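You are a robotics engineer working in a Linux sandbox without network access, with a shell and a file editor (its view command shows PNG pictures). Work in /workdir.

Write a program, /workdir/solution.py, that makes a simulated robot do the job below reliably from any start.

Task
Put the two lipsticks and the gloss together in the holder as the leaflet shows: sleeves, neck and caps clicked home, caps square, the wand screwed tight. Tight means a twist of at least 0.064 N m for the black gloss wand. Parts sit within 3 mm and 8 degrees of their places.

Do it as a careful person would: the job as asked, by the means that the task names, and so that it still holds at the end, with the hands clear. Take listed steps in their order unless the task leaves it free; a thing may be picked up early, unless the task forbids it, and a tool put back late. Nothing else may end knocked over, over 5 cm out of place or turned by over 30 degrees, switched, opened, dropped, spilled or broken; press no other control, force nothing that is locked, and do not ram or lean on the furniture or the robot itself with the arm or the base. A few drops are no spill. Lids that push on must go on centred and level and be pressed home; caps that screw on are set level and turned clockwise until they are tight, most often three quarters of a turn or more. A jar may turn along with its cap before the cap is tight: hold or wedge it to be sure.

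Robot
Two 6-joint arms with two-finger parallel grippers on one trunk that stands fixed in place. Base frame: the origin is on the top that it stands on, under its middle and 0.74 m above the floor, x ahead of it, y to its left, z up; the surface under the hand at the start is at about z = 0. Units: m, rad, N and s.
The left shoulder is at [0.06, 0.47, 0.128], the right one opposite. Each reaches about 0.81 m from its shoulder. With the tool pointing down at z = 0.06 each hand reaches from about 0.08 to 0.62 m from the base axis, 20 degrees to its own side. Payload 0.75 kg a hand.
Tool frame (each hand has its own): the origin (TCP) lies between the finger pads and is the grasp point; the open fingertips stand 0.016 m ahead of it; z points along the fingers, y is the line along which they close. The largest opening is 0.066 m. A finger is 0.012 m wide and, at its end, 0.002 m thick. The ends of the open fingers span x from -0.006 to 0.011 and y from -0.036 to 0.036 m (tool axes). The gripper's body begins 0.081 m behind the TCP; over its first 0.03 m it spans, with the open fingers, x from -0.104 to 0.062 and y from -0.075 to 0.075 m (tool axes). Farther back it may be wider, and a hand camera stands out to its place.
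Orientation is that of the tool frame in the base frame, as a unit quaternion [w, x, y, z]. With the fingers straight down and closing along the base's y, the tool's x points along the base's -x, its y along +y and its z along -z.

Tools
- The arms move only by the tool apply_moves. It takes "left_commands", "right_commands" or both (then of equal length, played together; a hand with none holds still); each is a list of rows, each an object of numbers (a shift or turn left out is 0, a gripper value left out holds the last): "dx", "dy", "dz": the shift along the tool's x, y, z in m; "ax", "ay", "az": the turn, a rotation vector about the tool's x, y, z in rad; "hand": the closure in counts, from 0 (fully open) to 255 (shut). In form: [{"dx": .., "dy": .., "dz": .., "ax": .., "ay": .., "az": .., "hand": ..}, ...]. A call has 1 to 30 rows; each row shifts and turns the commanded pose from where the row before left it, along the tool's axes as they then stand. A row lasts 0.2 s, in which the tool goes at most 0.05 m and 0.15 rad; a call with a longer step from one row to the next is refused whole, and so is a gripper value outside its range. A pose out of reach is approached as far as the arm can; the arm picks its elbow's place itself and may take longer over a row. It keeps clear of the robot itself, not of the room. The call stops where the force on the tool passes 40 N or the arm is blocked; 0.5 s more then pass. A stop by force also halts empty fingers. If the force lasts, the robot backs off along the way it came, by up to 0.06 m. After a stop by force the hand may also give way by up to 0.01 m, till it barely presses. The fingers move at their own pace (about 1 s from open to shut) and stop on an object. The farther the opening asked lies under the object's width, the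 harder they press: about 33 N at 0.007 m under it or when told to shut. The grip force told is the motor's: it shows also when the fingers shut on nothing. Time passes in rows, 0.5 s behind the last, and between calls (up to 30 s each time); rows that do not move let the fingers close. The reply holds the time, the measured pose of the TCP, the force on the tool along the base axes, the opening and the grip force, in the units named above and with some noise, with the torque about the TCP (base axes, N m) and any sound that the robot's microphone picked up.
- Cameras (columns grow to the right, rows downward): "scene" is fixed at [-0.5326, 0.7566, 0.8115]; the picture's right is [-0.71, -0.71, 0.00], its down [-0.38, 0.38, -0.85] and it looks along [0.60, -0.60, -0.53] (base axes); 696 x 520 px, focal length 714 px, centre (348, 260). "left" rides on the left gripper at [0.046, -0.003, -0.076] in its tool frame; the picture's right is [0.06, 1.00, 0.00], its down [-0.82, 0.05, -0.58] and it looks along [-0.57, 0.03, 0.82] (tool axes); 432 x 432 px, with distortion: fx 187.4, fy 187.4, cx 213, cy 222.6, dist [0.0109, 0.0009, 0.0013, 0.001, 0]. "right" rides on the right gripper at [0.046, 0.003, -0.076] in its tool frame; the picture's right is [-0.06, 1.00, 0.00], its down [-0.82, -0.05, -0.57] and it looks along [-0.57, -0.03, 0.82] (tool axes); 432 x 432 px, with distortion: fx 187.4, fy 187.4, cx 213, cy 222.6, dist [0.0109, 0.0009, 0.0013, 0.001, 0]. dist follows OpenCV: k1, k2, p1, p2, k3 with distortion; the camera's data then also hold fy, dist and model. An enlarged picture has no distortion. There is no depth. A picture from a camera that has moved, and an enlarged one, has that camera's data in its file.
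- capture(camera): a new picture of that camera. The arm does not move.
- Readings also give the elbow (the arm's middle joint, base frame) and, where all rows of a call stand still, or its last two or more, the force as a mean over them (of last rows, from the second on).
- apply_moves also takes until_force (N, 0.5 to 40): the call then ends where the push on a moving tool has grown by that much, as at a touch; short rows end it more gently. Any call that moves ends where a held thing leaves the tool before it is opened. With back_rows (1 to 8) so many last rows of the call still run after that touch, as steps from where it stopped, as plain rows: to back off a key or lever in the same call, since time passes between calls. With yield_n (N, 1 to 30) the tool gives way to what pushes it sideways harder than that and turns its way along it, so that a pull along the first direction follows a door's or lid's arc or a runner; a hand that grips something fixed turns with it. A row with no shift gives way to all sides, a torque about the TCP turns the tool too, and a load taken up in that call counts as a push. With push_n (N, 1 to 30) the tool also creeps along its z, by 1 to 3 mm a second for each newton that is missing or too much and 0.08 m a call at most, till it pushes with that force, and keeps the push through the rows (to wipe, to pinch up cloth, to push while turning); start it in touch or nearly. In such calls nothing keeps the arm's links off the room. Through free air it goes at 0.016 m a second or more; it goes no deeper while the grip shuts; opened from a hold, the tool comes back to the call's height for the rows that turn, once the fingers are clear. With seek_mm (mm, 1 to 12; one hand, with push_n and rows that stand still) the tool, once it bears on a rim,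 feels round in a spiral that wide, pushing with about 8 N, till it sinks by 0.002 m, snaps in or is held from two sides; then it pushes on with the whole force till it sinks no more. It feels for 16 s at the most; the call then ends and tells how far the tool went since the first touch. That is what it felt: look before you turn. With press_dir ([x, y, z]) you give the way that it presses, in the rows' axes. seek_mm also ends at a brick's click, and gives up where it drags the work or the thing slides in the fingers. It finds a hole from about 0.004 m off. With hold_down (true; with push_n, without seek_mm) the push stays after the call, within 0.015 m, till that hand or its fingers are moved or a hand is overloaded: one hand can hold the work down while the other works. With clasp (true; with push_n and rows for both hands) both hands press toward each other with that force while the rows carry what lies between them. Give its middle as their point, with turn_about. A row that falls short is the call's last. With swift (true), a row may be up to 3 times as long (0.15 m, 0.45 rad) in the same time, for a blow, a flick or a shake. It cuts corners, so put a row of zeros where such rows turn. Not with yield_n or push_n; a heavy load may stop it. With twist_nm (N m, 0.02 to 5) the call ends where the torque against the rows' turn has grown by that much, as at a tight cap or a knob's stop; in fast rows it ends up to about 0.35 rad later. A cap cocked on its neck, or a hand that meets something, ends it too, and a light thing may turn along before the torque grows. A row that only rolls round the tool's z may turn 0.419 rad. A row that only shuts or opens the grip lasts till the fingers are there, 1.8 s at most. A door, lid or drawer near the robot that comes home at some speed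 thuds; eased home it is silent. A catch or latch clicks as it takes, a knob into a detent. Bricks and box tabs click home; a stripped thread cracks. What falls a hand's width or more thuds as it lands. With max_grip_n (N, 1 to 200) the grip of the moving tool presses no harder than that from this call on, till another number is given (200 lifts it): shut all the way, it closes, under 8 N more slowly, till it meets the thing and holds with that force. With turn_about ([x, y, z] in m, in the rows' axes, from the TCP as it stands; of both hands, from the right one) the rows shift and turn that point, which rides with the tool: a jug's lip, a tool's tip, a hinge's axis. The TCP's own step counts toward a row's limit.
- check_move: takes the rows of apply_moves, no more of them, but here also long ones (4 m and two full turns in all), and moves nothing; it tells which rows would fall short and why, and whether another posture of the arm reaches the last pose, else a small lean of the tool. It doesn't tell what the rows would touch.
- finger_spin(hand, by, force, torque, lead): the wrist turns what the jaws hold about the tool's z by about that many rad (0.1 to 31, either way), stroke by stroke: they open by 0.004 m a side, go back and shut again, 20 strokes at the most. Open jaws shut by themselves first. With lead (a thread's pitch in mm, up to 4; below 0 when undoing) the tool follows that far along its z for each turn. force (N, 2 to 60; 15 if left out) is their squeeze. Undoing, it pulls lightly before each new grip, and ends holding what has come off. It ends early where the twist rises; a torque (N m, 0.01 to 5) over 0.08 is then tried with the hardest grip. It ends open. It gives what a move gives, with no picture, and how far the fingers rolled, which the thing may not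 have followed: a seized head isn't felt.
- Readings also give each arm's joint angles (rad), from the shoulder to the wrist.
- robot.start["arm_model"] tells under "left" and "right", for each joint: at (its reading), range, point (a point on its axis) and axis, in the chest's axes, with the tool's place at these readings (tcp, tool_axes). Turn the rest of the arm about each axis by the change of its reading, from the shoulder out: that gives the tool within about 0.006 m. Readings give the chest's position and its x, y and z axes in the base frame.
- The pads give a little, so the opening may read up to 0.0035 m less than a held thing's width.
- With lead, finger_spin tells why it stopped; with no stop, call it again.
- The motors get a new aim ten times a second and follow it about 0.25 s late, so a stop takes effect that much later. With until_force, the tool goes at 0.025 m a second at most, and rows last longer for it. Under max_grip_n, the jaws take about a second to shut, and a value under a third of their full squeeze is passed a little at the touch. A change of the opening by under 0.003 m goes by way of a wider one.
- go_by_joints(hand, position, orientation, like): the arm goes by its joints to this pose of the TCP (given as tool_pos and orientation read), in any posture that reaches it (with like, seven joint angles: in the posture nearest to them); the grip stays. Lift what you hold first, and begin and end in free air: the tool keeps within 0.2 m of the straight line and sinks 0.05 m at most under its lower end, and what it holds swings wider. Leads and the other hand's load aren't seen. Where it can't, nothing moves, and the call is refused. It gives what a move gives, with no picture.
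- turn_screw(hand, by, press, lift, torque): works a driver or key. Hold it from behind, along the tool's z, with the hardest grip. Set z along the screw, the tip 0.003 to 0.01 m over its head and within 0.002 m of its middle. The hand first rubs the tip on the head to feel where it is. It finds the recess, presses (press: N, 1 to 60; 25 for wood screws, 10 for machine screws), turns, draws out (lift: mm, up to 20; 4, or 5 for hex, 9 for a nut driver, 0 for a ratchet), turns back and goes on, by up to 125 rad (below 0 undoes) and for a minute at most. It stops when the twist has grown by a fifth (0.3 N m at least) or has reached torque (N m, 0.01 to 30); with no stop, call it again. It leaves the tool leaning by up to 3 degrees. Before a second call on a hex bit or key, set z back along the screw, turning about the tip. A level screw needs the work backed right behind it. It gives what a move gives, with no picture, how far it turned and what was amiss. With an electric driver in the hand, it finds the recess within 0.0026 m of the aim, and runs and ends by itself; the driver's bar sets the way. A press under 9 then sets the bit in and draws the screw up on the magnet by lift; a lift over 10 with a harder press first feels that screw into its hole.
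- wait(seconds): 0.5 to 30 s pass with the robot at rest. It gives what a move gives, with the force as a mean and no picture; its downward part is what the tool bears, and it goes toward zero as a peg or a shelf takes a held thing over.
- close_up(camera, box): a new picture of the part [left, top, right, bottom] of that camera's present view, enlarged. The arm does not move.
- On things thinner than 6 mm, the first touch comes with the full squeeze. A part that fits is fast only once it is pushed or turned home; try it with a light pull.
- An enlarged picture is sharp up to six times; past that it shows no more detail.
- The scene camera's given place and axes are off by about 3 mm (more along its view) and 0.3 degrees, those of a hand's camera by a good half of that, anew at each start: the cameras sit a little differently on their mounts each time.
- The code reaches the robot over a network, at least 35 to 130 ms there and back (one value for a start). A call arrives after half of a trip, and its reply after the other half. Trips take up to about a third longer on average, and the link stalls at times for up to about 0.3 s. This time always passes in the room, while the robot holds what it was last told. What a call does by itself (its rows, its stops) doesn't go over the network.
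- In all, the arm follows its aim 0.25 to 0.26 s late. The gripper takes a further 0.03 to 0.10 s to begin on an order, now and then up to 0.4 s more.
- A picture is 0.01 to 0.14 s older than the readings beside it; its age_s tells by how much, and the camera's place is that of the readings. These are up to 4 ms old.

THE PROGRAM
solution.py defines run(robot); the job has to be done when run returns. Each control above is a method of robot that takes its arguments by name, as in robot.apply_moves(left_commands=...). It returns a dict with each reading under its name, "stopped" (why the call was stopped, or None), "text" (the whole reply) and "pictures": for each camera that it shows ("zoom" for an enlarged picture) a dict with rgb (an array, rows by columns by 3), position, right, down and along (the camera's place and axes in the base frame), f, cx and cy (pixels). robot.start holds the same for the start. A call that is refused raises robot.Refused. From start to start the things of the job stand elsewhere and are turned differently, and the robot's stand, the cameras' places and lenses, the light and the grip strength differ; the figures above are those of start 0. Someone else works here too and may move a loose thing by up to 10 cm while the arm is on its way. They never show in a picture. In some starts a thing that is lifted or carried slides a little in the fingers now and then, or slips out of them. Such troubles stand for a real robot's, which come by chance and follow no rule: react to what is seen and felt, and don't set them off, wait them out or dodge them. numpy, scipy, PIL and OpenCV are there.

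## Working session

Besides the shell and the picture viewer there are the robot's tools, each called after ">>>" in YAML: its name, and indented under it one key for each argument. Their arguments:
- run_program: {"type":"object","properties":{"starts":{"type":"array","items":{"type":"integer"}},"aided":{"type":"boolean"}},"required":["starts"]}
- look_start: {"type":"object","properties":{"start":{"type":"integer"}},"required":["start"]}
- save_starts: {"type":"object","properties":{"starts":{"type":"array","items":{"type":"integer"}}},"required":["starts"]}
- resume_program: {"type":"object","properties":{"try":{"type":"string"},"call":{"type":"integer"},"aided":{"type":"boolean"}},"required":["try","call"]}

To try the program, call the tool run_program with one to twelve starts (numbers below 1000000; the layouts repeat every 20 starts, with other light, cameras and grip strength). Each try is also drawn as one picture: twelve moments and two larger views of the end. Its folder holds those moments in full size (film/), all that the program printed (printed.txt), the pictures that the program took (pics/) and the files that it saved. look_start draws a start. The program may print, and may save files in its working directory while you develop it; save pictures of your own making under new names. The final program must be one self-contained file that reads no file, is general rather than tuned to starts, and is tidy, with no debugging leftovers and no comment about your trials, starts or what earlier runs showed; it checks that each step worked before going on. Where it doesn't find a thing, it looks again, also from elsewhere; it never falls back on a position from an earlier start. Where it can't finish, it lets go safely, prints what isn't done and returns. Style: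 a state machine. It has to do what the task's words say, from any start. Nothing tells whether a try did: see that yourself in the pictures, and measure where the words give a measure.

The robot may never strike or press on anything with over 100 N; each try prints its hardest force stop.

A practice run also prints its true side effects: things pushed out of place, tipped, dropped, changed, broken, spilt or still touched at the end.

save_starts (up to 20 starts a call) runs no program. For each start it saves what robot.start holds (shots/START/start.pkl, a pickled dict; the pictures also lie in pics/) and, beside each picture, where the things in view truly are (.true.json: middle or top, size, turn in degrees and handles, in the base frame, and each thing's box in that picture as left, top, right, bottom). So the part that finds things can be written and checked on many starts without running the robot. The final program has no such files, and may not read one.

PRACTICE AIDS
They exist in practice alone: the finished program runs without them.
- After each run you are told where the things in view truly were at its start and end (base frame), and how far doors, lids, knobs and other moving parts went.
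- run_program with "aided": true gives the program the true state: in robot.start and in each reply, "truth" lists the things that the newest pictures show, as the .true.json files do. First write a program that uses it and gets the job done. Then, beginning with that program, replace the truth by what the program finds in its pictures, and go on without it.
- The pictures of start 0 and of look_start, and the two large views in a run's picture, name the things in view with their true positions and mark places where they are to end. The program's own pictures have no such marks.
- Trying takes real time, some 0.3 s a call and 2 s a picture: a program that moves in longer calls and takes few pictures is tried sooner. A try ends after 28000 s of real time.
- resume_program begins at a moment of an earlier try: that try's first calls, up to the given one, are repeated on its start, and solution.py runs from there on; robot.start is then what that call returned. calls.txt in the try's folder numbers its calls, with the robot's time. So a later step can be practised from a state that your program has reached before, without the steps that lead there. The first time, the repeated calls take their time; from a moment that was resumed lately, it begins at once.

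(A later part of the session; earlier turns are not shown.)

```bash
cd /workdir; cat src/c_vision.py src/d_calibration.py; cat dev/t57.py dev/t58.py; ls -la /tmp/t57*; head -5 /tmp/t57a.txt; head -5 /tmp/t57.txt
```

```text
# ---------------------------------------------------------------------------- pictures

HUES = {  # lines through log(red / green), log(green / blue), once the board's green is at BOARD_HUE
    "ground": [(-0.2, 0.1), (0.12, 0.24), (0.19, 0.37)],
    "plain": [(0.0, 0.02), (0.04, 0.08)],
    "petal": [(0.22, 0.03), (0.42, 0.0), (0.62, -0.1)],
    "garnet": [(0.72, 0.02), (0.9, -0.13), (1.8, -0.45)],
    "coral": [(0.42, 0.32), (0.62, 0.5), (0.95, 1.0)],
    "gold": [(0.0, 0.55), (0.3, 0.65), (0.42, 1.4)],
}
BOARD_HUE = np.array(HUES["ground"][0])
HUE_ORIGIN, HUE_STEP = -0.6, 0.02


def hue_tables():
    """For each named colour, how likely it is over a grid of hues."""
    grid = HUE_ORIGIN + HUE_STEP * np.stack(np.meshgrid(np.arange(120), np.arange(120)), -1)
    nearness = {}
    for name, line in HUES.items():
        points = np.vstack([np.linspace(a, b, 25) for a, b in itertools.pairwise(line)])
        gap = np.linalg.norm(grid[:, :, None] - points, axis=3).min(2)
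        nearness[name] = (0.04 ** 2 + gap ** 2) ** -2
    return {name: (value / sum(nearness.values())).astype(np.float32) for name, value in nearness.items()}


HUE_TABLES = hue_tables()


class View:
    """A picture without distortion, with the pose of its camera."""

    def __init__(self, picture):
        self.focal = picture["f"]
        self.centre = np.array([picture["cx"], picture["cy"]]) - 0.5
        self.rgb = picture["rgb"]
        if picture.get("dist") is not None:
            lens = np.array([[self.focal, 0, self.centre[0]], [0, picture["fy"], self.centre[1]], [0, 0, 1]])
            ideal = np.diag([self.focal, self.focal, 1.0])
            ideal[:2, 2] = self.centre
            self.rgb = cv2.undistort(self.rgb, lens, np.asarray(picture["dist"]), None, ideal)
        u, _, vt = np.linalg.svd(np.stack([picture["right"], picture["down"], picture["along"]], 1))
        self.pose = pose(picture["position"], u @ vt)
        self.size = np.array(self.rgb.shape[1::-1])
        self.image = cv2.GaussianBlur(self.rgb.astype(np.float32) / 128, (0, 0), 0.6)
        self.hidden = np.zeros(self.rgb.shape[:2], np.uint8)
        self.cast = np.zeros(2)
        self.tints = {}

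    def tint(self, colour):
        """How likely each pixel has a named colour."""
        if colour == "black" and colour not in self.tints:
            self.tints[colour] = self.tint("plain") * np.clip(3 - 4 * self.image.mean(2), 0, 1)
        if colour not in self.tints:
            self.tints[colour] = sample(HUE_TABLES[colour], (hues_of(self.image) - self.cast - HUE_ORIGIN) / HUE_STEP)
        return self.tints[colour]

    @cached_property
    def grain(self):
        return grain_of(self.image)

    def from_frame(self, T):
        """The same view, with its pose told in the frame that has the pose T."""
        view = copy.copy(self)
        view.pose = inverse(T) @ self.pose
        return view

    def reduced(self, point, pixel):
        """The same view, with pixels of at least that size at a point."""
        scale = min(1, np.linalg.norm(self.pose[:3, 3] - point) / self.focal / pixel)
        view = copy.copy(self)
        view.image, view.hidden = (cv2.resize(layer, None, fx=scale, fy=scale, interpolation=cv2.INTER_AREA)
                                   for layer in (self.image, self.hidden))
        view.focal, view.centre, view.size = self.focal * scale, (self.centre + 0.5) * scale - 0.5, self.size * scale
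        view.grain, view.tints = grain_of(view.image), {}
        return view

    def pixels(self, points):
        """Where points in the camera's frame show."""
        scale = self.focal / np.maximum(points[..., 2], 1e-3)
        return np.stack([self.centre[k] + scale * points[..., k] for k in (0, 1)], -1)

    def project(self, points):
        return self.pixels(carry(inverse(self.pose), points))

    def ray(self, pixel):
        return self.pose[:3, :3] @ np.append((pixel - self.centre) / self.focal, 1)

    def on_level(self, pixel, height):
        ray = self.ray(pixel)
        return self.pose[:3, 3] + ray * (height - self.pose[2, 3]) / min(ray[2], -1e-3)

    def shows(self, pixels, border=2):
        wide, high = ((pixels[..., k] >= border) & (pixels[..., k] < self.size[k] - 1 - border) for k in (0, 1))
        return wide & high & (sample(self.hidden, pixels, cv2.INTER_NEAREST) == 0)

    def cover(self, mask, corners):
        """Marks the pixels of a convex body."""
        seen = carry(inverse(self.pose), corners)
        seen = seen[seen[:, 2] > 0.02]
        if len(seen) > 2:
            cv2.fillConvexPoly(mask, cv2.convexHull(np.clip(self.pixels(seen), -8000, 8000).astype(np.int32)), 1)

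    def hide(self, bodies, margin):
        """Marks the pixels of convex bodies as hidden, and widens all that is hidden by so many pixels."""
        for corners in bodies:
            self.cover(self.hidden, corners)
        self.hidden = cv2.dilate(self.hidden, cv2.getStructuringElement(cv2.MORPH_ELLIPSE, (2 * margin + 1,) * 2))

    def hide_fingers(self, camera_in_tool, opening, margin, bodies=()):
        """Marks the pixels of the hand's own fingers, and of other bodies, as hidden."""
        self.hidden[:] = 0
        to_camera = inverse(camera_in_tool)
        finger = np.vstack([finger_section(back, opening) for back in (0, 30, 52, 66)])
        root = np.array([[x, opening / 2 / MM + y, z] for x, z in ((33, -42), (33, -60), (-25, -70))
                         for y in (6, 60)]) * MM
        for points, mirror in itertools.product((finger, root), (1, -1)):
            seen = carry(to_camera, points * (1, mirror, 1))
            corners = np.clip(self.pixels(seen), -8000, 8000).astype(np.int32)
            cv2.fillConvexPoly(self.hidden, cv2.convexHull(corners), 1)
        self.hide(bodies, int(margin * self.focal / 0.1 + 1.5))


def hues_of(image):
    return -np.diff(np.log(image + 0.04), axis=-1)


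def grain_of(image, blur=1.4):
    """The edges' strength, up to 1, as a vector at twice the angle of their normal."""
    image = np.sqrt(cv2.GaussianBlur(image, (0, 0), 0.5) + 0.03)
    x, y = cv2.Sobel(image, -1, 1, 0) / 8, cv2.Sobel(image, -1, 0, 1) / 8
    xx, yy, xy = dot(x, x), dot(y, y), dot(x, y)
    strength = xx + yy + 0.012 ** 2
    return cv2.GaussianBlur(np.dstack([(xx - yy) / strength, 2 * xy / strength]), (0, 0), blur)


def sample(image, pixels, method=cv2.INTER_LINEAR):
    """The image's values at an array of pixels."""
    flat = np.asarray(pixels, np.float32).reshape(-1, 2)
    grid = np.resize(flat, (len(flat) // 1024 + 1, 1024, 2)) if len(flat) else np.zeros((1, 1, 2), np.float32)
    values = cv2.remap(image, grid, None, method, borderMode=cv2.BORDER_REPLICATE)
    return values.reshape(-1, *image.shape[2:])[:len(flat)].reshape(np.shape(pixels)[:-1] + image.shape[2:])


class Match:
    """The edges of a shape, each tied to the best edge in the picture within reach pixels."""

    def __init__(self, view, shape, T, reach, masked=True):
        self.view = view
        points, tangents, contrast = shape.edges(inverse(T)[:3, 3], reach > 8)
        seen = carry(T, points)
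        pixels = view.pixels(seen)
        inside = (seen[:, 2] > 0.03) & ((pixels > 3) & (pixels < view.size - 4)).all(1)
        if masked:
            inside &= view.shows(pixels)
        points, tangents, pixels = points[inside], tangents[inside], pixels[inside]
        along = unit(view.pixels(carry(T, points + MM * tangents)) - pixels)
        normals = np.stack([-along[:, 1], along[:, 0]], 1)
        steps = np.arange(-reach - 1, reach + 1.1, 0.5)
        line = pixels[:, None] + steps[:, None] * normals[:, None]
        profile = sum(sample(view.image, line + k * along[:, None], cv2.INTER_CUBIC) for k in (-1, 0, 1)) / 3
        change = profile[:, :-4] - profile[:, 4:]
        strength = np.linalg.norm(change, axis=2) if contrast is None else (change * contrast[inside, None]).sum(2)
        peaks = (strength[:, 1:-1] >= strength[:, :-2]) & (strength[:, 1:-1] > strength[:, 2:])
        if masked:
            peaks &= view.shows(line[:, 3:-3])
        merit = peaks * strength[:, 1:-1] * np.exp(-0.5 * (steps[3:-3] / (0.8 * reach)) ** 2)
        best = merit.argmax(1) + 1
        before, peak, after = (strength[np.arange(len(best)), best + k] for k in (-1, 0, 1))
        offset = steps[best + 2] + 0.25 * (before - after) / np.minimum(before - 2 * peak + after, -1e-6)
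        found = (merit.max(1) > 0.02) & (peak > 0.04)
        self.expected = len(points)
        self.points, self.normals = points[found], normals[found]
        self.targets = (pixels + offset[:, None] * normals)[found]

    def misses(self, T):
        return ((self.targets - self.view.pixels(carry(T, self.points))) * self.normals).sum(1)

    def agreement(self, T):
        """The share of the expected edges that lie where the pose puts them."""
        return (np.abs(self.misses(T)) < 1.2).sum() / max(self.expected, 20)


def adjust(match, place, x, prior, reaches, noise=1.0):
    """Fits the numbers x so that the poses place(x) put the matched edges where they show.

    match(poses, reach) ties the edges to the picture; prior is the mean and information of x.
    Returns x, its information and each match's agreement.
    """
    mean, known = prior
    for reach in reaches:
        matches = match(place(x), reach)

        def misses(y):
            return np.concatenate([m.misses(T) for m, T in zip(matches, place(y))])

        miss = misses(x)
        slopes = np.stack([miss - misses(x + 1e-5 * e) for e in np.eye(len(x))], 1) / 1e-5
        step = np.zeros(len(x))
        for scale in (0.6, 0.35, 0.25, 0.25):
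            weights = (1 + ((miss - slopes @ step) / (scale * reach)) ** 2) ** -2 / (noise * reach / 3) ** 2
            information = known + slopes.T @ (slopes * weights[:, None])
            step = np.linalg.solve(information, slopes.T @ (weights * miss) + known @ (mean - x))
        x = x + step
    return x, information, [m.agreement(T) for m, T in zip(matches, place(x))]


def about_zero(*doubts):
    """A prior for adjust: numbers near zero, each with its doubt."""
    return np.zeros(len(doubts)), np.diag(np.array(doubts) ** -2.0)


def greenness(view):
    """1 on the board's green, -1 on other colours and 0 where it is too dark or hidden to tell."""
    red, green, blue = np.moveaxis(np.log(view.image + 0.05), 2, 0)
    lit = (view.image.max(2) > 0.42) & (view.hidden == 0)
    return (np.clip((green - red - 0.07) / 0.04, -1, 1) * lit).astype(np.float32)


def find_board(views):
    """The x, y and yaw at which the board best covers the green in the views."""
    cell = 4 * MM
    grid = np.stack(np.meshgrid(np.arange(-0.1, 0.75, cell), np.arange(-0.6, 0.6, cell), [BOARD_TOP],
                                indexing="ij"), -1)[:, :, 0]
    evidence = np.zeros(grid.shape[:2], np.float32)
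    for view in views:
        pixels = view.project(grid)
        evidence += sample(greenness(view), pixels) * view.shows(pixels)
    span = np.arange(-75, 76) * cell
    local = np.stack(np.meshgrid(span[30:-30], span, [0], indexing="ij"), -1)[:, :, 0]
    best = (-np.inf,)
    for yaw in np.arange(-20, 21, 2) * DEG:
        turned = np.abs(local @ about_z(yaw))[..., :2]
        on_board = (turned < BOARD_SLAB[1][:2]).all(-1) & (turned > HOLDER_BLOCK[1][:2]).any(-1)
        scores = cv2.matchTemplate(evidence, on_board.astype(np.float32), cv2.TM_CCORR)
        _, score, _, (column, row) = cv2.minMaxLoc(scores)
        best = max(best, (score, *grid[row + 45, column + 75, :2], yaw))
    return np.array(best[1:])


# ---------------------------------------------------------------------------- calibration

ARM_DOUBT = np.r_[np.array([1.2, 0.6, 0.8, 2.2, 1.5, 2.2]) * DEG,  # joint offsets
                  np.array([0.08, 0.3, 0.8, 0.8]) * DEG,  # bending per N m, shoulder to wrist
                  [1.6 * MM] * 3, [0.2 * DEG] * 3]  # the camera's seat
VIEW_DOUBT = np.r_[[0.35 * MM] * 3, [0.07 * DEG] * 3]
USUAL_LOAD = np.array([6.0, 3.6, 0, 0])
BOARD_SAMPLES = np.array(list(itertools.product(np.linspace(-0.11, 0.11, 8), np.linspace(-0.26, 0.26, 18), [BOARD_TOP])))


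class Calibration:
    """A running estimate of the board's and the holder's places and of both arms' errors."""

    BOARD, HOLDER = np.arange(3), np.arange(3, 6)
    ARMS = {"left": np.arange(6, 22), "right": np.arange(22, 38)}

    def __init__(self):
        self.x = np.zeros(38)
        self.covariance = np.diag(np.r_[np.ones(6), ARM_DOUBT, ARM_DOUBT] ** 2)
        self.greens = {name: [] for name in self.ARMS}

    @property
    def board(self):
        return flat_pose(*self.x[self.BOARD])

    @property
    def holder(self):
        return flat_pose(*self.x[self.HOLDER])

    def errors(self, arm):
        return self.x[self.ARMS[arm.name]]

    def place_board(self, place):
        """Starts anew from a rough place of the board, with the holder on it."""
        self.x[self.BOARD] = place
        self.x[self.HOLDER] = *carry(self.board, HOLDER_ON_BOARD)[:2], place[2]
        self.covariance[:6] = self.covariance[:, :6] = 0
        self.loosen(10 * MM)

    def loosen(self, shift):
        """Allows for a move of the board by about that much."""
        doubt = np.diag([shift, shift, shift / 0.25]) ** 2
        self.covariance[:6, :6] += np.kron([[1, 1], [1, 1.001]], doubt)

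    @staticmethod
    def true_tool(arm, q, errors):
        bending = np.r_[0, errors[6:10] * (arm.linkage.weight(q)[1:5] - USUAL_LOAD), 0]
        return arm.linkage.tool(q + errors[:6] + bending)

    def update(self, arm, view, q, bodies):
        """Learns from a picture taken at the joint readings q and sets the view's pose.

        Returns how well the board's and the holder's edges agree with the picture.
        """
        used = np.r_[self.BOARD, self.HOLDER, self.ARMS[arm.name]]
        mean = np.r_[self.x[used], np.zeros(6)]
        doubt = self.covariance[np.ix_(used, used)]
        known = np.diag(np.r_[np.zeros(len(used)), VIEW_DOUBT ** -2])
        known[:-6, :-6] = np.linalg.inv(doubt)
        shapes = (BOARD, HOLDER, finger_drawing(arm.opening))

        def camera(x):
            return nudged(self.true_tool(arm, q, x[6:22]) @ nudged(arm.mount, x[16:22]), x[22:])

        def place(x):
            seen = inverse(camera(x))
            return seen @ flat_pose(*x[:3]), seen @ flat_pose(*x[3:6]), inverse(nudged(arm.mount, x[16:22]))

        def match(poses, reach):
            return [Match(view, BOARD, poses[0], reach), Match(view, HOLDER, poses[1], reach),
                    Match(view, shapes[2], poses[2], min(reach, 8), masked=False)]

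        def middle(x):
            return view.pixels(carry(place(x)[1], HOLDER_TOP * UP))

        slopes = np.stack([middle(mean + 1e-5 * e) - middle(mean) for e in np.eye(len(mean))], 1) / 1e-5
        spread = np.sqrt(np.trace(slopes @ np.linalg.solve(known, slopes.T)))
        reaches = [r for r in (30, 24, 18, 14, 10) if r < 3 * spread] + [7, 5, 4, 3, 3]
        view.pose = camera(mean)
        view.hide_fingers(nudged(arm.mount, mean[16:22]), arm.opening, 2.5 * MM, bodies)
        x, information, agreement = adjust(match, place, mean, (mean, known), reaches)
        view.pose = camera(x)
        gain = self.covariance[:, used] @ known[:-6, :-6]
        self.x = self.x + gain @ (x - mean)[:-6]
        self.covariance -= gain @ (doubt - np.linalg.inv(information)[:-6, :-6]) @ gain.T
        view.hide_fingers(nudged(arm.mount, x[16:22]), arm.opening, 0.5 * MM)
        self.balance(view, self.greens[arm.name])
        return agreement

    def balance(self, view, greens):
        """Sets a view's colour cast from the board's green in that camera's pictures so far."""
        pixels = view.project(carry(self.board, BOARD_SAMPLES))
        pixels = pixels[view.shows(pixels) & (sample(greenness(view), pixels) > 0)]
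        greens.extend(hues_of(sample(view.image, pixels)))
        if greens:
            view.cast = np.median(greens, 0) - BOARD_HUE
from dumps import *
import multiprocessing as mp
np.set_printoptions(precision=2)
name=sys.argv[1]
def work(r):
    rows=[]
    for d in dumps(r.split('/')[-1]):
        if d['kind']!='refind' or name not in d['name'] or d['socket'] is not None or not d['truth'] or not d['truth']['fresh']: continue
        v=unpack(d['views'][0]); sc,part=scene_of(d); part.pose=d['pose']
        if not refind(sc,part,[v]): continue
        o,s=ways_round(sc,part,part.pose,[v]); tl=np.arccos(np.clip(o[:,2,2],-1,1))/DEG
        same=o[:,:3,2]@part.pose[:3,2]>0.7
        b=np.array([bore_showing(part.solid,x,v) for x in o])
        rows.append(f"{r[8:11]} {r[-3:]} {d['call']} {d['state'][:3]} {d['name'][:6]} true {d['truth']['tilt']} bel {tl[same][0]:.0f} lik {s[same].max()-s[~same].max():.0f} bore {b[same].max():.2f} {b[~same][0]:.2f}")
    return rows
if __name__=='__main__':
    cv2.setNumThreads(1)
    rs=[r for p in sys.argv[2:] for r in sorted(glob.glob(f'../runs/{p}*')) if glob.glob(r+'/dumps.pkl')]
    with mp.Pool(2) as P: rows=sum(P.map(work,rs,1),[])
    open('/tmp/t57.txt','w').write('\n'.join(rows)+'\n')
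import sys,numpy as np
for f in sys.argv[1:]:
    R=[l.split() for l in open(f)]
    up=np.array([float(r[10]) for r in R if int(r[6])<5 and float(r[8])<20]); print(f,len(up),np.percentile(up,[0,5,25,50,75,100]))
    print('  '.join(f"{r[1]}/{r[2]}{r[3][0]} {r[6]}/{r[8]}:{r[10]}" for r in R if int(r[6])>=5))
-rw-r--r-- 1 agent agent 5611 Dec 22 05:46 /tmp/t57.txt
-rw-r--r-- 1 agent agent 5653 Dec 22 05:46 /tmp/t57a.txt
045 450 189 app gold s true 0 bel 0 lik 46 bore 1.00 0.00
045 450 221 app silver true 0 bel 0 lik 40 bore 1.00 0.00
045 451 130 app gold s true 0 bel 0 lik 43 bore 1.00 0.00
045 451 158 app silver true 0 bel 0 lik 42 bore 1.00 -0.00
045 453 156 app gold s true 0 bel 0 lik 36 bore 1.00 0.00
045 450 189 app gold s true 0 bel 0 lik -2 bore 1.00 0.00
045 450 221 app silver true 0 bel 0 lik -4 bore 1.00 0.00
045 451 130 app gold s true 0 bel 0 lik 3 bore 1.00 0.00
045 451 158 app silver true 0 bel 0 lik -1 bore 1.00 -0.00
045 453 156 app gold s true 0 bel 0 lik -4 bore 1.00 0.00
```

```bash
cd /workdir; diff dev/src_v6/b_solids.py src/b_solids.py; paste <(sed 's/gold s/gold/' /tmp/t57a.txt | awk '{print $1,$2,$3,$4,$5,$7,$9,$11}') <(sed 's/gold s/gold/' /tmp/t57.txt | awk '{print $11}') | head -120
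```

```text
6,7c6,7
<     bores are the widths and heights of its openings, slant is the slope of a cut top,
<     ridges are the heights of a thread's turns, and lying are the tilts at which it rests on its side.
---
>     bores are the widths and heights of the rings on its ends, slant is the slope of a cut top, bevel is the height of
>     its foot's chamfer, ridges are the heights of a thread's turns, and lying are the tilts at which it rests on its side.
10c10
<     def __init__(self, sections, square=False, bores=(), slant=0.0, ridges=(), lying=(90,)):
---
>     def __init__(self, sections, square=False, bores=(), slant=0.0, bevel=0.0, ridges=(), lying=(90,)):
18c18
<             rows += (self.box_rows if square else self.rim_rows)(bottom, top, width / 2)
---
>             rows += (self.box_rows if square else self.rim_rows)(bottom + bevel * MM, top, width / 2)
132c132
< SLEEVE = Solid([(0, 48, 15.7)], bores=[(13.5, 48)])
---
> SLEEVE = Solid([(0, 48, 15.7)], bores=[(13.5, 48), (13.5, 0)], bevel=1.1)
045 450 189 app gold 0 0 46	-2
045 450 221 app silver 0 0 40	-4
045 451 130 app gold 0 0 43	3
045 451 158 app silver 0 0 42	-1
045 453 156 app gold 0 0 36	-4
045 453 188 app silver 0 0 45	1
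045 455 198 app gold 0 0 43	1
045 455 232 app silver 0 0 41	-3
045 457 140 app gold 0 0 44	1
045 457 173 app silver 0 0 37	1
045 463 168 app gold 0 0 41	1
045 463 196 app silver 0 0 38	-3
049 466 138 app gold 0 0 43	2
049 466 167 app silver 0 0 33	-1
049 475 262 app gold 0 0 37	-2
049 475 288 app silver 0 0 39	2
049 476 132 app gold 0 0 42	-3
049 476 158 app silver 0 0 47	6
049 477 137 app gold 0 0 50	-0
049 477 164 app silver 0 0 38	-1
049 483 173 app gold 0 0 51	-2
049 483 202 app silver 0 0 30	-2
049 495 191 app gold 0 0 41	2
049 495 215 app silver 0 0 36	-3
050 503 161 app gold 0 0 45	-0
050 503 192 app silver 0 0 42	4
050 503 204 app silver 0 0 31	4
050 506 131 app gold 0 0 39	-1
050 506 160 app silver 0 0 36	-0
050 515 185 app gold 0 0 34	-6
050 515 215 app silver 0 0 31	-3
050 516 183 app gold 0 0 44	1
050 516 212 app silver 0 0 32	2
050 535 199 app gold 0 0 42	1
050 535 233 app silver 0 0 34	3
050 536 129 app gold 0 0 37	-3
050 536 157 app silver 0 0 41	4
050 536 167 app silver 0 0 34	1
051 540 145 app gold 0 0 45	6
051 540 173 app silver 0 0 46	-1
051 541 159 app gold 0 0 40	3
051 541 189 app silver 90 90 28	-10
051 544 162 app gold 0 0 45	-2
051 544 191 app silver 0 0 29	2
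051 545 131 app gold 0 0 36	-9
051 545 162 app silver 0 0 38	-2
051 555 182 app gold 0 0 43	-1
051 555 210 app silver 0 0 37	-2
051 556 134 app gold 0 0 43	2
051 556 160 app silver 0 0 43	-1
052 562 196 app gold 0 0 44	-1
052 562 225 app silver 0 0 44	-2
052 567 231 app gold 0 0 38	-5
052 567 257 app silver 0 0 43	1
052 572 165 app gold 0 0 42	1
052 572 197 ins silver 90 90 -0	-1
052 572 201 ins silver 90 90 14	3
052 572 206 app silver 90 90 26	-13
052 572 228 app silver 0 0 35	-2
052 574 156 app gold 0 0 45	1
052 574 184 app silver 0 0 45	2
052 578 135 app gold 0 0 38	1
052 578 165 app silver 0 0 32	-5
052 579 141 app gold 0 0 42	-1
052 579 171 app silver 0 0 44	-3
053 568 151 app gold 0 0 39	-4
053 568 214 ins gold 90 90 -14	-6
053 568 219 ins gold 90 90 23	2
053 568 224 ins gold 90 90 -14	-6
053 568 229 ins gold 90 90 21	9
053 568 235 app gold 90 90 4	-1
053 568 243 app gold 90 90 43	-20
053 568 267 app gold 0 0 45	-3
053 568 294 app silver 0 0 47	3
053 568 357 ins silver 90 90 -10	20
053 568 363 ins silver 90 90 22	-7
053 568 368 app silver 90 90 -7	4
053 569 316 app gold 0 0 46	4
053 569 382 app gold 100 81 23	4
053 569 401 app gold 180 0 41	-5
053 570 245 app gold 0 0 50	0
053 570 280 app silver 0 0 35	-1
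053 570 342 ins silver 90 90 -11	-0
053 570 347 ins silver 90 90 21	6
053 570 395 ins silver 90 90 -11	2
053 570 400 ins silver 90 90 32	3
053 571 135 app gold 0 0 47	3
053 571 164 app silver 0 0 36	7
053 573 197 app gold 0 0 32	-11
053 573 226 app silver 0 0 37	2
053 577 196 app gold 0 0 46	1
053 577 226 app silver 0 0 33	-1
053 577 289 ins silver 90 90 -17	6
053 577 292 ins silver 90 90 20	-15
053 577 297 app silver 90 90 -0	1
053 577 320 app silver 0 0 33	-1
```

```bash
cd /workdir; cp dev/src_v6/b_solids.py src/b_solids.py; cat dev/tri.sh dev/exp_drop.py dev/trace.py dev/ed.py dev/mkthaw.py dev/thaw.py; ls runs/053_start569; grep -n "" runs/053_start569/trace.txt | sed -n '100,190p' | cut -c1-220
```

```text
#!/bin/bash
for r in /workdir/runs/$1_*; do echo "== ${r##*/}"; grep -E "^END|stopped: s|<<<|recover|withdraw|lift_off|\] survey|\] inspect|calls|seek|False|pop|set_down|Trace" $r/trace.txt | grep -v "^END.*\[ *-\?[01]\.[0-9]* *-\?[01]\.[0-9]* *-\?[01]\.[0-9]* *\] [01] " | grep -v -E "torque grew|it sank and bears|twist_nm|\[[0-9] t[0-9]*\] survey" | sed -E 's/\["(left|right) joints[^"]*", //; s/the (left|right) tool went since the first touch/went/' | cut -c1-170; done


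# ---- dev: emulated slip-outs
_travel = Job.travel
DROPPED = set()
def travel(job, goal, opening=None):
    if job.hold is not None and sys._getframe(1).f_code.co_name == "bring" and job.part.name not in DROPPED:
        DROPPED.add(job.part.name)
        rnd = np.random.default_rng(int(abs(job.robot.start["left_tool_pos"][0]) * 1e5 + 1e4 * abs(job.robot.start["left_ft_force"][0])) + len(job.todo))
        if rnd.random() < 0.3:
            arm = job.arm
            rise, onward = route(job.scene, arm, goal, arm.opening, carry(job.hold, job.part.solid.hull))
            path = [*rise, *onward]
            arm.follow(path[:max(1, int(len(path) * rnd.uniform(0.05, 0.9)))], learn=False)
            log("     DROP False", job.part.name, carry(arm.tool @ job.hold, job.part.solid.middle) / MM)
            arm.set_opening(arm.opening + 12 * MM); arm.set_opening(0); arm.anchor()
            raise Stopped("emulated slip")
    return _travel(job, goal, opening)
Job.travel = travel
CALL_LIMIT, TIME_LIMIT = 1400, 2400


# ---- dev harness
import pickle, time, traceback, sys
np.set_printoptions(precision=1, suppress=True, linewidth=220)
CALL_LIMIT, TIME_LIMIT = 900, 1400
class Abort(Exception): pass
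class Tap:
    def __init__(s, robot):
        s.robot, s.start, s.Refused, s.calls, s.truth, s.fresh = robot, robot.start, robot.Refused, [], {}, set()
        s.note(robot.start); s.t = 0
    def note(s, r):
        if r.get("truth"):
            s.fresh = {t["name"] for t in r["truth"]}
            for t in r["truth"]: s.truth[t["name"]] = t
    def __getattr__(s, name):
        def call(**kw):
            if len(s.calls) > CALL_LIMIT or s.t > TIME_LIMIT: raise Abort()
            try: r = getattr(s.robot, name)(**kw)
            except s.Refused as e:
                s.calls.append((name, kw, str(e))); log("   REFUSED", name, e); raise
            s.note(r); s.t = r.get("time_s", s.t)
            s.calls.append((name, kw, dict(r, pictures={k: dict(p, rgb=None) for k, p in (r.get("pictures") or {}).items()})))
            if r.get("stopped") or r.get("heard"): log("   #%d" % len(s.calls), name, "stopped:", r.get("stopped"), "heard:", r.get("heard"))
            return r
        return call
LOGF = []
def log(*a):
    if not LOGF: LOGF.append(open("trace.txt", "w"))
    print(*a, file=LOGF[0], flush=True)
def truth_of(job, part):
    tap = job.robot
    ts = [t for n, t in tap.truth.items() if all(w in n for w in part.name.split())]
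    b = tap.truth.get("green work board")
    if not ts or not b: return None
    M = job.calibration.board @ inverse(flat_pose(*b["centre"][:2], (b["yaw"] + 90) * DEG))
    return dict(ts[0], centre=carry(M, ts[0]["centre"]), fresh=ts[0]["name"] in tap.fresh)
def versus(job, part, T):
    if T is None: s = "NONE"
    else:
        c = carry(T, part.solid.length / 2 * UP); s = f"{c / MM} tilt {np.arccos(np.clip(T[2, 2], -1, 1)) / DEG:.0f}"
    t = truth_of(job, part)
    if t:
        s += f" | true tilt {t['tilt']}" + ("" if t["fresh"] else " (old)")
        if T is None: s += f" at {t['centre'] / MM}"
        else:
            d = (c - t["centre"]) / MM; s += f" err {d}" + (" <<<" if np.linalg.norm(d) > 2.5 and t["fresh"] else "")
            if part.solid.square and t["tilt"] < 10: s += f" yaw err {wrapped(np.arctan2(T[1, 0], T[0, 0]) - t['yaw'] * DEG, np.pi / 2) / DEG:.0f} true {wrapped(t['yaw'], 90)}"
    return s
def descr(m):
    if m is None or m.arm is None: return "NO MOVE"
    R = m.tool[:3, :3]; hd = np.arctan2(-R[0, 1], R[1, 1]); tilt = np.arcsin(np.clip(R[:, 2] @ about_z(hd)[:, 0], -1, 1))
    return f"{m.arm.name} c{m.cost:.1f} pad {carry(m.tool, PAD) / MM} hd {hd / DEG:.0f} tilt {tilt / DEG:.0f} roll {np.arcsin(R[2, 1]) / DEG:.0f} op {m.opening / MM:.0f}"
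def hdiff(a, b): return f"d{(a[:3, 3] - b[:3, 3]) / MM} r{turn_vector(a[:3, :3] @ b[:3, :3].T) / DEG}"
JOB = []; LAST = {}; MARGIN = {}
def reply(): return [c[2] for c in JOB[0].robot.calls[-5:] if isinstance(c[2], dict) and "left_ft_force" in c[2]][-1]
def brief(job):
    out = []
    for n in ("gloss wand", "wiper neck"):
        p = [p for p in job.scene.parts if p.name == n][0]; t = truth_of(job, p)
        if t: out.append(f"{n[-4:]} {(t['centre'] - carry(job.scene.seat(p), p.solid.length / 2 * UP)) / MM} t{t['tilt']} y{t['yaw']}"); LAST[n] = t["yaw"]
    return " ".join(out) + (" diff %d" % ((LAST["gloss wand"] - LAST["wiper neck"]) % 360) if len(out) == 2 and None not in (LAST["gloss wand"], LAST["wiper neck"]) else "")
SNAPS = []
def snapshot(job, state):
    cal, m = job.calibration, job.move
    return dict(call=len(job.robot.calls), state=state, x=cal.x.copy(), P=cal.covariance.copy(), greens={k: [np.median(g, 0)] * 50 if g else [] for k, g in cal.greens.items()},
                leaflet=job.scene.leaflet, clutter=job.scene.clutter, parts={p.name: (p.pose, p.rival, p.socket, p.certainty) for p in job.scene.parts}, todo=[p.name for p in job.todo],
                arms={a.name: (a.q.copy(), a.aim.copy(), a.trim.copy(), a.opening, list(a.failures)) for a in job.arms}, arm=job.arm.name,
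                move=(m.cost, m.arm and m.arm.name, None if m.tool is None else m.tool.copy(), m.opening, m.rise), sounds=list(job.sounds), board=job.robot.truth.get("green work board"),
                plain={k: v for k, v in vars(job).items() if v is None or isinstance(v, (int, float, np.ndarray))}, visits={k.__name__: v for k, v in job.visits.items()})
def restore(job, S):
    cal = job.calibration; cal.x, cal.covariance, cal.greens = S["x"], S["P"], S["greens"]; job.scene.leaflet, job.scene.clutter = S["leaflet"], (S["clutter"][0], S["clutter"][1].astype(float))
    for p in job.scene.parts: p.pose, p.rival, p.socket, p.certainty = (*S["parts"][p.name], 0)[:4]
    job.todo = [p for p in job.scene.parts if p.name in S["todo"]]; arms = {a.name: a for a in job.arms}
    for a in job.arms: a.q, a.aim, a.trim, a.opening, a.failures = S["arms"][a.name]
    job.arm = arms[S["arm"]]; job.move = Move(S["move"][0], arms.get(S["move"][1]), *S["move"][2:]); job.sounds[:] = S["sounds"]; vars(job).update(S["plain"])
    if S["board"]: job.robot.truth["green work board"] = S["board"]
    return getattr(job, S["state"])
BLOB = None
def wrap_state(name):
    f = getattr(Job, name)
    def g(job):
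        part = job.todo[0] if job.todo else None; t0 = time.process_time(); old = job.hold
        log(f"[{len(job.robot.calls)} t{job.robot.t:.0f}] {name} {part.name if part else ''}")
        SNAPS.append(snapshot(job, name))
        nxt = f(job)
        if name == "survey":
            for p in job.todo: log("    ", p.name, versus(job, p, p.pose), "margin %.0f" % MARGIN.get(p.name, 0), "rival" * (p.rival is not None), "socket" * (p.socket is not None))
            log("     leaflet", (inverse(job.calibration.board) @ job.scene.leaflet)[:3, 3] / MM, "board", job.calibration.x[:6] * 1000, "cpu %.0f" % (time.process_time() - t0))
        if name == "choose" and nxt == job.approach: log("     pick", descr(job.move), "cpu %.0f" % (time.process_time() - t0))
        if name == "inspect": log("    ", versus(job, part, part.pose), "margin %.0f" % MARGIN.get(part.name, 0))
        if name == "grasp": log("     width %.1f" % (job.arm.opening / MM))
        if name == "bring" and job.hold is not None:
            log("     to", descr(job.move), "| hold", hdiff(job.hold, old))
            log("     held", versus(job, part, job.arm.tool @ job.hold))
        if name in ("check", "screw") and part.solid is WAND: log("     thread", brief(job))
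        return nxt
    g.__name__ = name
    setattr(Job, name, g)
for _n in "orient survey choose inspect approach grasp bring set_down insert feed press lift_off check screw advance withdraw recover finish".split():
    if hasattr(Job, _n): wrap_state(_n)
DUMPS = []
def pack(v): return dict(png=cv2.imencode(".png", v.rgb)[1], focal=v.focal, centre=v.centre, pose=v.pose.copy(), cast=v.cast, hidden=cv2.imencode(".png", v.hidden)[1], agreement=getattr(v, "agreement", None))
def dump(kind, part, views, **more):
    job = JOB[0]
    DUMPS.append(dict(kind=kind, call=len(job.robot.calls), name=part.name, views=[pack(v) for v in views], truth=truth_of(job, part), x=job.calibration.x.copy(), arm=job.arm.name, opening=job.arm.opening,
                      others={p.name: p.pose for p in job.scene.others(part)}, state=sys._getframe(2).f_code.co_name, **more))
_climb = climb
def climb(*a):
    r = _climb(*a); LAST["score"] = r[0]; return r
_ways = ways_round
def ways_round(scene, part, T, views):
    o, sc = _ways(scene, part, T, views); b = sc.argmax(); same = o[:, :3, 2] @ T[:3, 2] >= 0.7
    MARGIN[part.name] = sc[b] - sc[o[:, :3, 2] @ o[b, :3, 2] < 0.7].max()
    if sys._getframe(1).f_code.co_name == "reversed_in": log("     this way by %.0f" % (sc[same].max() - sc[~same].max()))
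    return o, sc
_refind = refind
def refind(scene, part, views):
    dump("refind", part, views, pose=part.pose, socket=part.socket)
    before = part.middle; ok = _refind(scene, part, views)
    log("     refind", ok, "score %.2f" % LAST["score"], "shift", (part.middle - before) / MM, versus(JOB[0], part, part.pose), "agree", *[np.round(np.array(v.agreement) * 100).astype(int) for v in views])
    return ok
_seen_hold = seen_hold
def seen_hold(part, hold, arm, views):
    dump("hold", part, views, hold=hold, tool=arm.tool)
    return _seen_hold(part, hold, arm, views)
_feel = Arm.feel_for_hole
def feel(arm, way):
    job = JOB[0]; t = job.robot.t; _feel(arm, way)
    log("     seek %+d %.0f s" % (way[2], job.robot.t - t), (arm.tool @ job.hold - job.move.tool @ job.hold)[:3, 3] / MM, [l for l in reply()["text"].split("\n") if not l.startswith(("left_", "right_", "chest", "time_s", "stopped")) and ":" in l and "truth" not in l][:4])
Arm.feel_for_hole = feel
_follow = Arm.follow
def follow(arm, path, learn=True):
    _follow(arm, path, learn)
    caller = sys._getframe(1); who = caller.f_code.co_name
    if who == "lower":
        job = JOB[0]; goal = job.move.tool
        log("         level %.1f" % (caller.f_locals["level"] / MM), (arm.tool @ job.hold - goal @ job.hold)[:3, 3] / MM, reply()[arm.name + "_ft_force"])
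    elif who == "draw_out":
        log("         out %.1f" % (caller.f_locals["level"] / MM), (arm.tool - caller.f_locals["start"])[:3, 3] / MM, reply()[arm.name + "_ft_force"])
    elif who in ("settle", "move", "travel"):
        goal = caller.f_locals["goal"]
        log("       ", who, len(path), (carry(arm.tool, PAD) - carry(goal, PAD)) / MM, turn_vector(arm.tool[:3, :3] @ goal[:3, :3].T) / DEG)
Arm.follow = follow
_press = Arm.press
def press(arm, point, force):
    _press(arm, point, force); job = JOB[0]
    log("         press", (arm.tool @ job.hold - job.move.tool @ job.hold)[:3, 3] / MM, reply()[arm.name + "_ft_force"])
Arm.press = press
_stroke = Job.stroke
def stroke(job, *a, **limit):
    r = _stroke(job, *a, **limit); log("       stroke", job.strokes, a[0], limit, r, (job.arm.tool - job.move.tool)[:3, 3] / MM)
    return r
Job.stroke = stroke
def run(robot):
    tap = Tap(robot)
    if BLOB:
        import base64, zlib
        B = pickle.loads(zlib.decompress(base64.b64decode(BLOB))); tap.start = B["start"]
    job = Job(tap); JOB.append(job)
    if BLOB: job.orient = lambda: restore(job, B["snap"])
    try: job.run()
    except Abort:
        log("ABORT"); print("abort")
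    except Exception:
        log(traceback.format_exc()); print(traceback.format_exc()[-700:])
    for p in job.scene.parts:
        t = truth_of(job, p)
        if t: log("END", p.name, (t["centre"] - carry(job.scene.seat(p), p.solid.length / 2 * UP)) / MM, t["tilt"], t["yaw"])
    log("calls", len(tap.calls), "cpu", time.process_time())
    pickle.dump(DUMPS, open("dumps.pkl", "wb")); pickle.dump(SNAPS, open("snaps.pkl", "wb"))
    if type(robot).__name__ != "Replay": pickle.dump(dict(start=robot.start, calls=tap.calls), open("calls.pkl", "wb"))
def edit(p,*pairs):
    p='/workdir/'+(p if '/' in p else 'src/'+p); s=open(p).read()
    for a,b in pairs:
        assert s.count(a)==1,(p,a,s.count(a)); s=s.replace(a,b)
    open(p,'w').write(s)
def between(p,a,b,new):
    p='/workdir/'+(p if '/' in p else 'src/'+p); s=open(p).read()
    i=s.index(a); j=s.index(b,i); open(p,'w').write(s[:i]+new+s[j:])
"""mkthaw.py RUN CALL [STATE]: writes dev/blob.py; build with ./mk.sh dev/trace.py dev/blob.py and resume at that call"""
import sys,pickle,zlib,base64,os,numpy as np
run,call=sys.argv[1],int(sys.argv[2])
D=pickle.load(open(f'/workdir/runs/{run}/calls.pkl','rb'))
st=dict(D['start']); st.pop('truth',None); st['pictures']={k:dict(p,rgb=np.zeros((432,432,3),np.uint8)) for k,p in st['pictures'].items()}
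S=[s for s in pickle.load(open(f'/workdir/runs/{run}/snaps.pkl','rb')) if s['call']==call and s['state'] in (sys.argv[3:] or [s['state']])][0]; print(S['state'],S['todo'][0])
S['clutter']=S['clutter'][0],S['clutter'][1].clip(-0.05,0.05).astype(np.float16)
open('/workdir/dev/blob.py','w').write('\nBLOB = %r\n'%base64.b64encode(zlib.compress(pickle.dumps(dict(start=st,snap=S)))).decode())

import base64, zlib
def thaw(robot):
    B = pickle.loads(zlib.decompress(base64.b64decode(BLOB)))
    tap = Tap(robot); tap.start = B["start"]; job = Job(tap); JOB.append(job); cal = job.calibration
    d = B["dump"]; cal.x = d["x"]; cal.covariance = np.diag(np.r_[[1e-4, 1e-4, 3e-4] * 2, ARM_DOUBT * 0.1, ARM_DOUBT * 0.1] ** 2)
    for arm in job.arms:
        arm.read(dict(B["last"], stopped=None)); arm.aim = arm.q - arm.rest_band(arm.q)[0]; arm.sounds.clear()
    job.arm = job.arms[d["arm"] == "left"]
    job.scene.leaflet = cal.board @ flat_pose(0.2, 0, 0)
    for p in job.scene.parts: p.put(job.scene.seat(p), job.scene.seat(p))
    job.todo = job.scene.parts[-1:]; Arm.press = _press
    tap.truth["green work board"] = dict(centre=cal.board[:3, 3], yaw=cal.x[2] / DEG - 90)
    return job
def brief(job):
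    out = []
    for n in ("gloss wand", "wiper neck", "gloss tube"):
        p = [p for p in job.scene.parts if p.name == n][0]; t = truth_of(job, p)
        if t: out.append(f"{n[-4:]} {(t['centre'] - carry(job.scene.seat(p), p.solid.length / 2 * UP)) / MM} t{t['tilt']} y{t['yaw']}")
    return " ".join(out)
def peek(job):
    job.watch(job.part.hull); return brief(job)
def done(job):
    pickle.dump(dict(start=job.robot.start, calls=job.robot.calls), open("calls.pkl", "wb"))
calls.pkl
calls.txt
dumps.pkl
film
film.png
pics
printed.txt
snaps.pkl
solution.py
trace.txt
100:         level 10.5 [-0.7 -0.1 11.7] [6.6, 14.5, 1.6]
101:         level 6.0 [0.1 0.  8.5] [4.6, 8.7, 1.8]
102:         level 1.5 [-0.3 -0.1  3.6] [-2.4, -3.6, 1.0]
103:         level -3.0 [-0.1  0.6 -0.4] [8.3, 16.5, -0.9]
104:[162 t263] check garnet case
105:        move 4 [-0.1  0.8  2.2] [0.3 0.  0. ]
106:     refind True score 0.60 shift [-0.2  0.3  0.5] [287.   47.   30.5] tilt 0 | true tilt 0 err [0.  0.3 0.5] yaw err 1 true 0.0 agree [  0  77 100] [83 85  0]
107:[168 t266] advance garnet case
108:[168 t266] choose petal case
109:     pick right c0.0 pad [379.9 -13.   26.1] hd 59 tilt -0 roll -0 op 34 cpu 1
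110:[168 t266] approach petal case
111:        travel 2 [-90.8  64.1  51.8] [  4.4   0.6 -58.6]
112:        travel 15 [ 1.  -3.  -5.1] [-0.6  0.3 -0.1]
113:     refind True score 0.63 shift [ 0.4  0.1 -0.1] [380.3 -12.8  20. ] tilt 0 | true tilt 0 err [ 0.1  0.1 -0. ] yaw err 1 true -32.0 agree [25  0 98]
114:     this way by 60
115:[173 t273] grasp petal case
116:        settle 1 [ 0.4 -0.6  1.5] [-0.1  0.1  0.3]
117:        move 6 [-0.8 -0.1 -1.1] [-0.1 -0.  -0.1]
118:        settle 1 [-0.3  0.9  0.7] [ 0.2 -0.1 -0.1]
119:        settle 1 [0.1 1.4 2.3] [ 0.3 -0.2 -0.1]
120:        settle 1 [-1.  -0.5 -2.3] [-0.1  0.1 -0.1]
121:        move 3 [0.3 1.4 3.9] [ 0.6 -0.3 -0.1]
122:     width 21.5
123:[180 t281] bring petal case
124:        travel 10 [44.7  9.2 52.8] [ 4.7 -4.4 26.9]
125:     DROP False petal case [332.2  -1.4 106.9]
126:[183 t286] recover petal case
127:        move 5 [0.1 0.  8.9] [ 1.  -0.6 -0.3]
128:[186 t290] survey petal case
129:        travel 0 [115.2 180.3 -63.3] [ 3.4  4.6 26.7]
130:        travel 9 [0.5 1.  0.5] [0.1 0.1 0.6]
131:        travel 5 [ 0.6 -1.  -0.1] [-0.1  0.1 -0.4]
132:        travel 15 [ 0.5 -1.6  0.8] [ 0.  -0.1 -0.6]
133:        travel 7 [0.1 1.  2.2] [-0.1  0.   0.2]
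134:        travel 29 [ 0.2 -1.2 -2.2] [-0.7  0.3  0.4]
135:        travel 38 [-0.3 -3.1 -1.5] [-0.1 -0.  -0.5]
136:        travel 33 [0.7 0.9 0.2] [ 0.  0. -0.]
137:        travel 5 [ 0.8 -1.1 -1.1] [-0.2  0.1 -0.1]
138:        travel 15 [ 1.4 -0.3  1.9] [-0.4 -0.1  0.1]
139:        travel 7 [ 0.6 -1.4  0.5] [-0.1  0.2  0. ]
140:        travel 28 [-0.8  0.8  0.2] [ 0.2  0.  -0.3]
141:     petal case [378.4  43.1  19.6] tilt 90 | true tilt 90 err [-0.4  0.   0.6] margin 57  
142:     gloss tube [ 363.  -273.8   41.1] tilt 0 | true tilt 0 err [-0.1  0.2  0.1] yaw err -1 true -22.0 margin 180  
143:     gold sleeve [412.2 267.2  25.3] tilt 0 | true tilt 0 err [ 0.2 -0.   1.3] margin 96  
144:     silver sleeve [404.3  47.4  32.6] tilt 0 | true tilt 0 err [0.4 0.2 0.6] margin 125  
145:     garnet bullet [440.8  22.4  18.7] tilt 0 | true tilt 0 err [-0.1  0.1  0.7] margin 26  
146:     petal bullet [378.3 -84.8  26.7] tilt 0 | true tilt 0 err [-0.1  0.1  0.7] margin 43  
147:     garnet cap [392.6 106.   33.9] tilt 0 | true tilt 0 err [-0.  -0.1 -0.1] yaw err 2 true 44.0 margin 178  
148:     petal cap [187.7 119.3  34.3] tilt 0 | true tilt 0 err [ 0.1 -0.1  0.3] yaw err 1 true 32.0 margin 239  
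149:     wiper neck [433.3 -17.8  11.5] tilt 0 | true tilt 0 err [ 0.2 -0.1  0.5] margin 45  
150:     gloss wand [ 378.1 -225.8   60.1] tilt 0 | true tilt 0 err [0.1 0.1 0.1] margin 0  socket
151:     leaflet [169.   -0.1   0. ] board [297.1 -11.2   4.  287.4 -11.3   4.5] cpu 43
152:[231 t344] choose petal case
153:     pick left c1.0 pad [376.4  40.9  20.2] hd 46 tilt 45 roll -0 op 34 cpu 1
154:[231 t344] approach petal case
155:        travel 0 [-322.8  140.   165.3] [-13.8  33.2 -45. ]
156:        travel 15 [0.  0.5 1.7] [-0.2 -0.1  0.3]
157:     refind True score 0.53 shift [ 1.1 -0.  -0.6] [379.6  43.1  19. ] tilt 90 | true tilt 90 err [0.6 0.1 0. ] agree [10  0 55]
158:     this way by 56
159:[235 t379] grasp petal case
160:        settle 1 [-0.7  0.8  1. ] [-0.1 -0.   0.2]
161:        settle 1 [-0.2  0.6  0.3] [-0.1 -0.1 -0. ]
162:        move 7 [0.4 0.2 0.4] [-0.1 -0.2  0.2]
163:        move 3 [-0.  -1.1  1.8] [-0.3 -0.  -0.3]
164:     width 21.2
165:[240 t385] bring petal case
166:        travel 38 [ 0.1 -0.1 -2.7] [ 0.3  0.4 -0.2]
167:     to left c4.9 pad [196.1 -12.4  21.9] hd -150 tilt -45 roll -0 op 30 | hold d[ 0.7 -0.1 -0.3] r[-0.1  0.4  0. ]
168:     held [197.3 -11.9  36.7] tilt 0 | true tilt 1 err [ 1.1 -0.1  0.7] yaw err 1 true 29.0
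169:[245 t394] set_down petal case
170:        move 3 [-0.1 -0.7  0.7] [ 0.2 -0.1 -0. ]
171:         level 1.5 [-0.2 -0.6  2.6] [-0.6, -16.0, -0.4]
172:         level -3.0 [ 0.3 -0.7 -0.3] [-1.3, -7.1, 9.9]
173:        move 4 [-0.1 -0.1  0.2] [0.1 0.1 0. ]
174:[251 t401] choose petal case
175:     pick left c0.0 pad [197.1 -11.7  26. ] hd -60 tilt 0 roll 0 op 34 cpu 1
176:[251 t401] approach petal case
177:        travel 3 [-1.8 -7.4 69.5] [ 40.7 -19.3 -83.3]
178:        travel 16 [-0.1  0.8  0.5] [ 0.1 -0.2  0.1]
179:     refind True score 0.64 shift [-1.2 -0.3 -0.4] [195.9 -12.   19.6] tilt 0 | true tilt 0 err [-0.2  0.9 -0.4] yaw err -0 true 29.0 agree [25  0 98]
180:     this way by 60
181:[256 t408] grasp petal case
182:        settle 1 [ 0.2 -0.7 -0.1] [ 0.1 -0.1  0.3]
183:        move 6 [ 0.8  0.4 -1.3] [-0.2 -0.2 -0.3]
184:        settle 1 [ 0.4  1.2 -1. ] [ 0.3  0.  -0.2]
185:        settle 1 [ 0.8 -0.8  0.6] [-0.3 -0.3 -0.2]
186:        settle 1 [ 0.3 -0.4  1.1] [-0.1 -0.1  0.2]
187:        move 3 [-0.8  0.9  0.7] [ 0.2  0.1 -0.2]
188:     width 21.6
189:[263 t416] bring petal case
190:        travel 15 [2.8 0.9 0.6] [-0.  -0.3  0.2]
```

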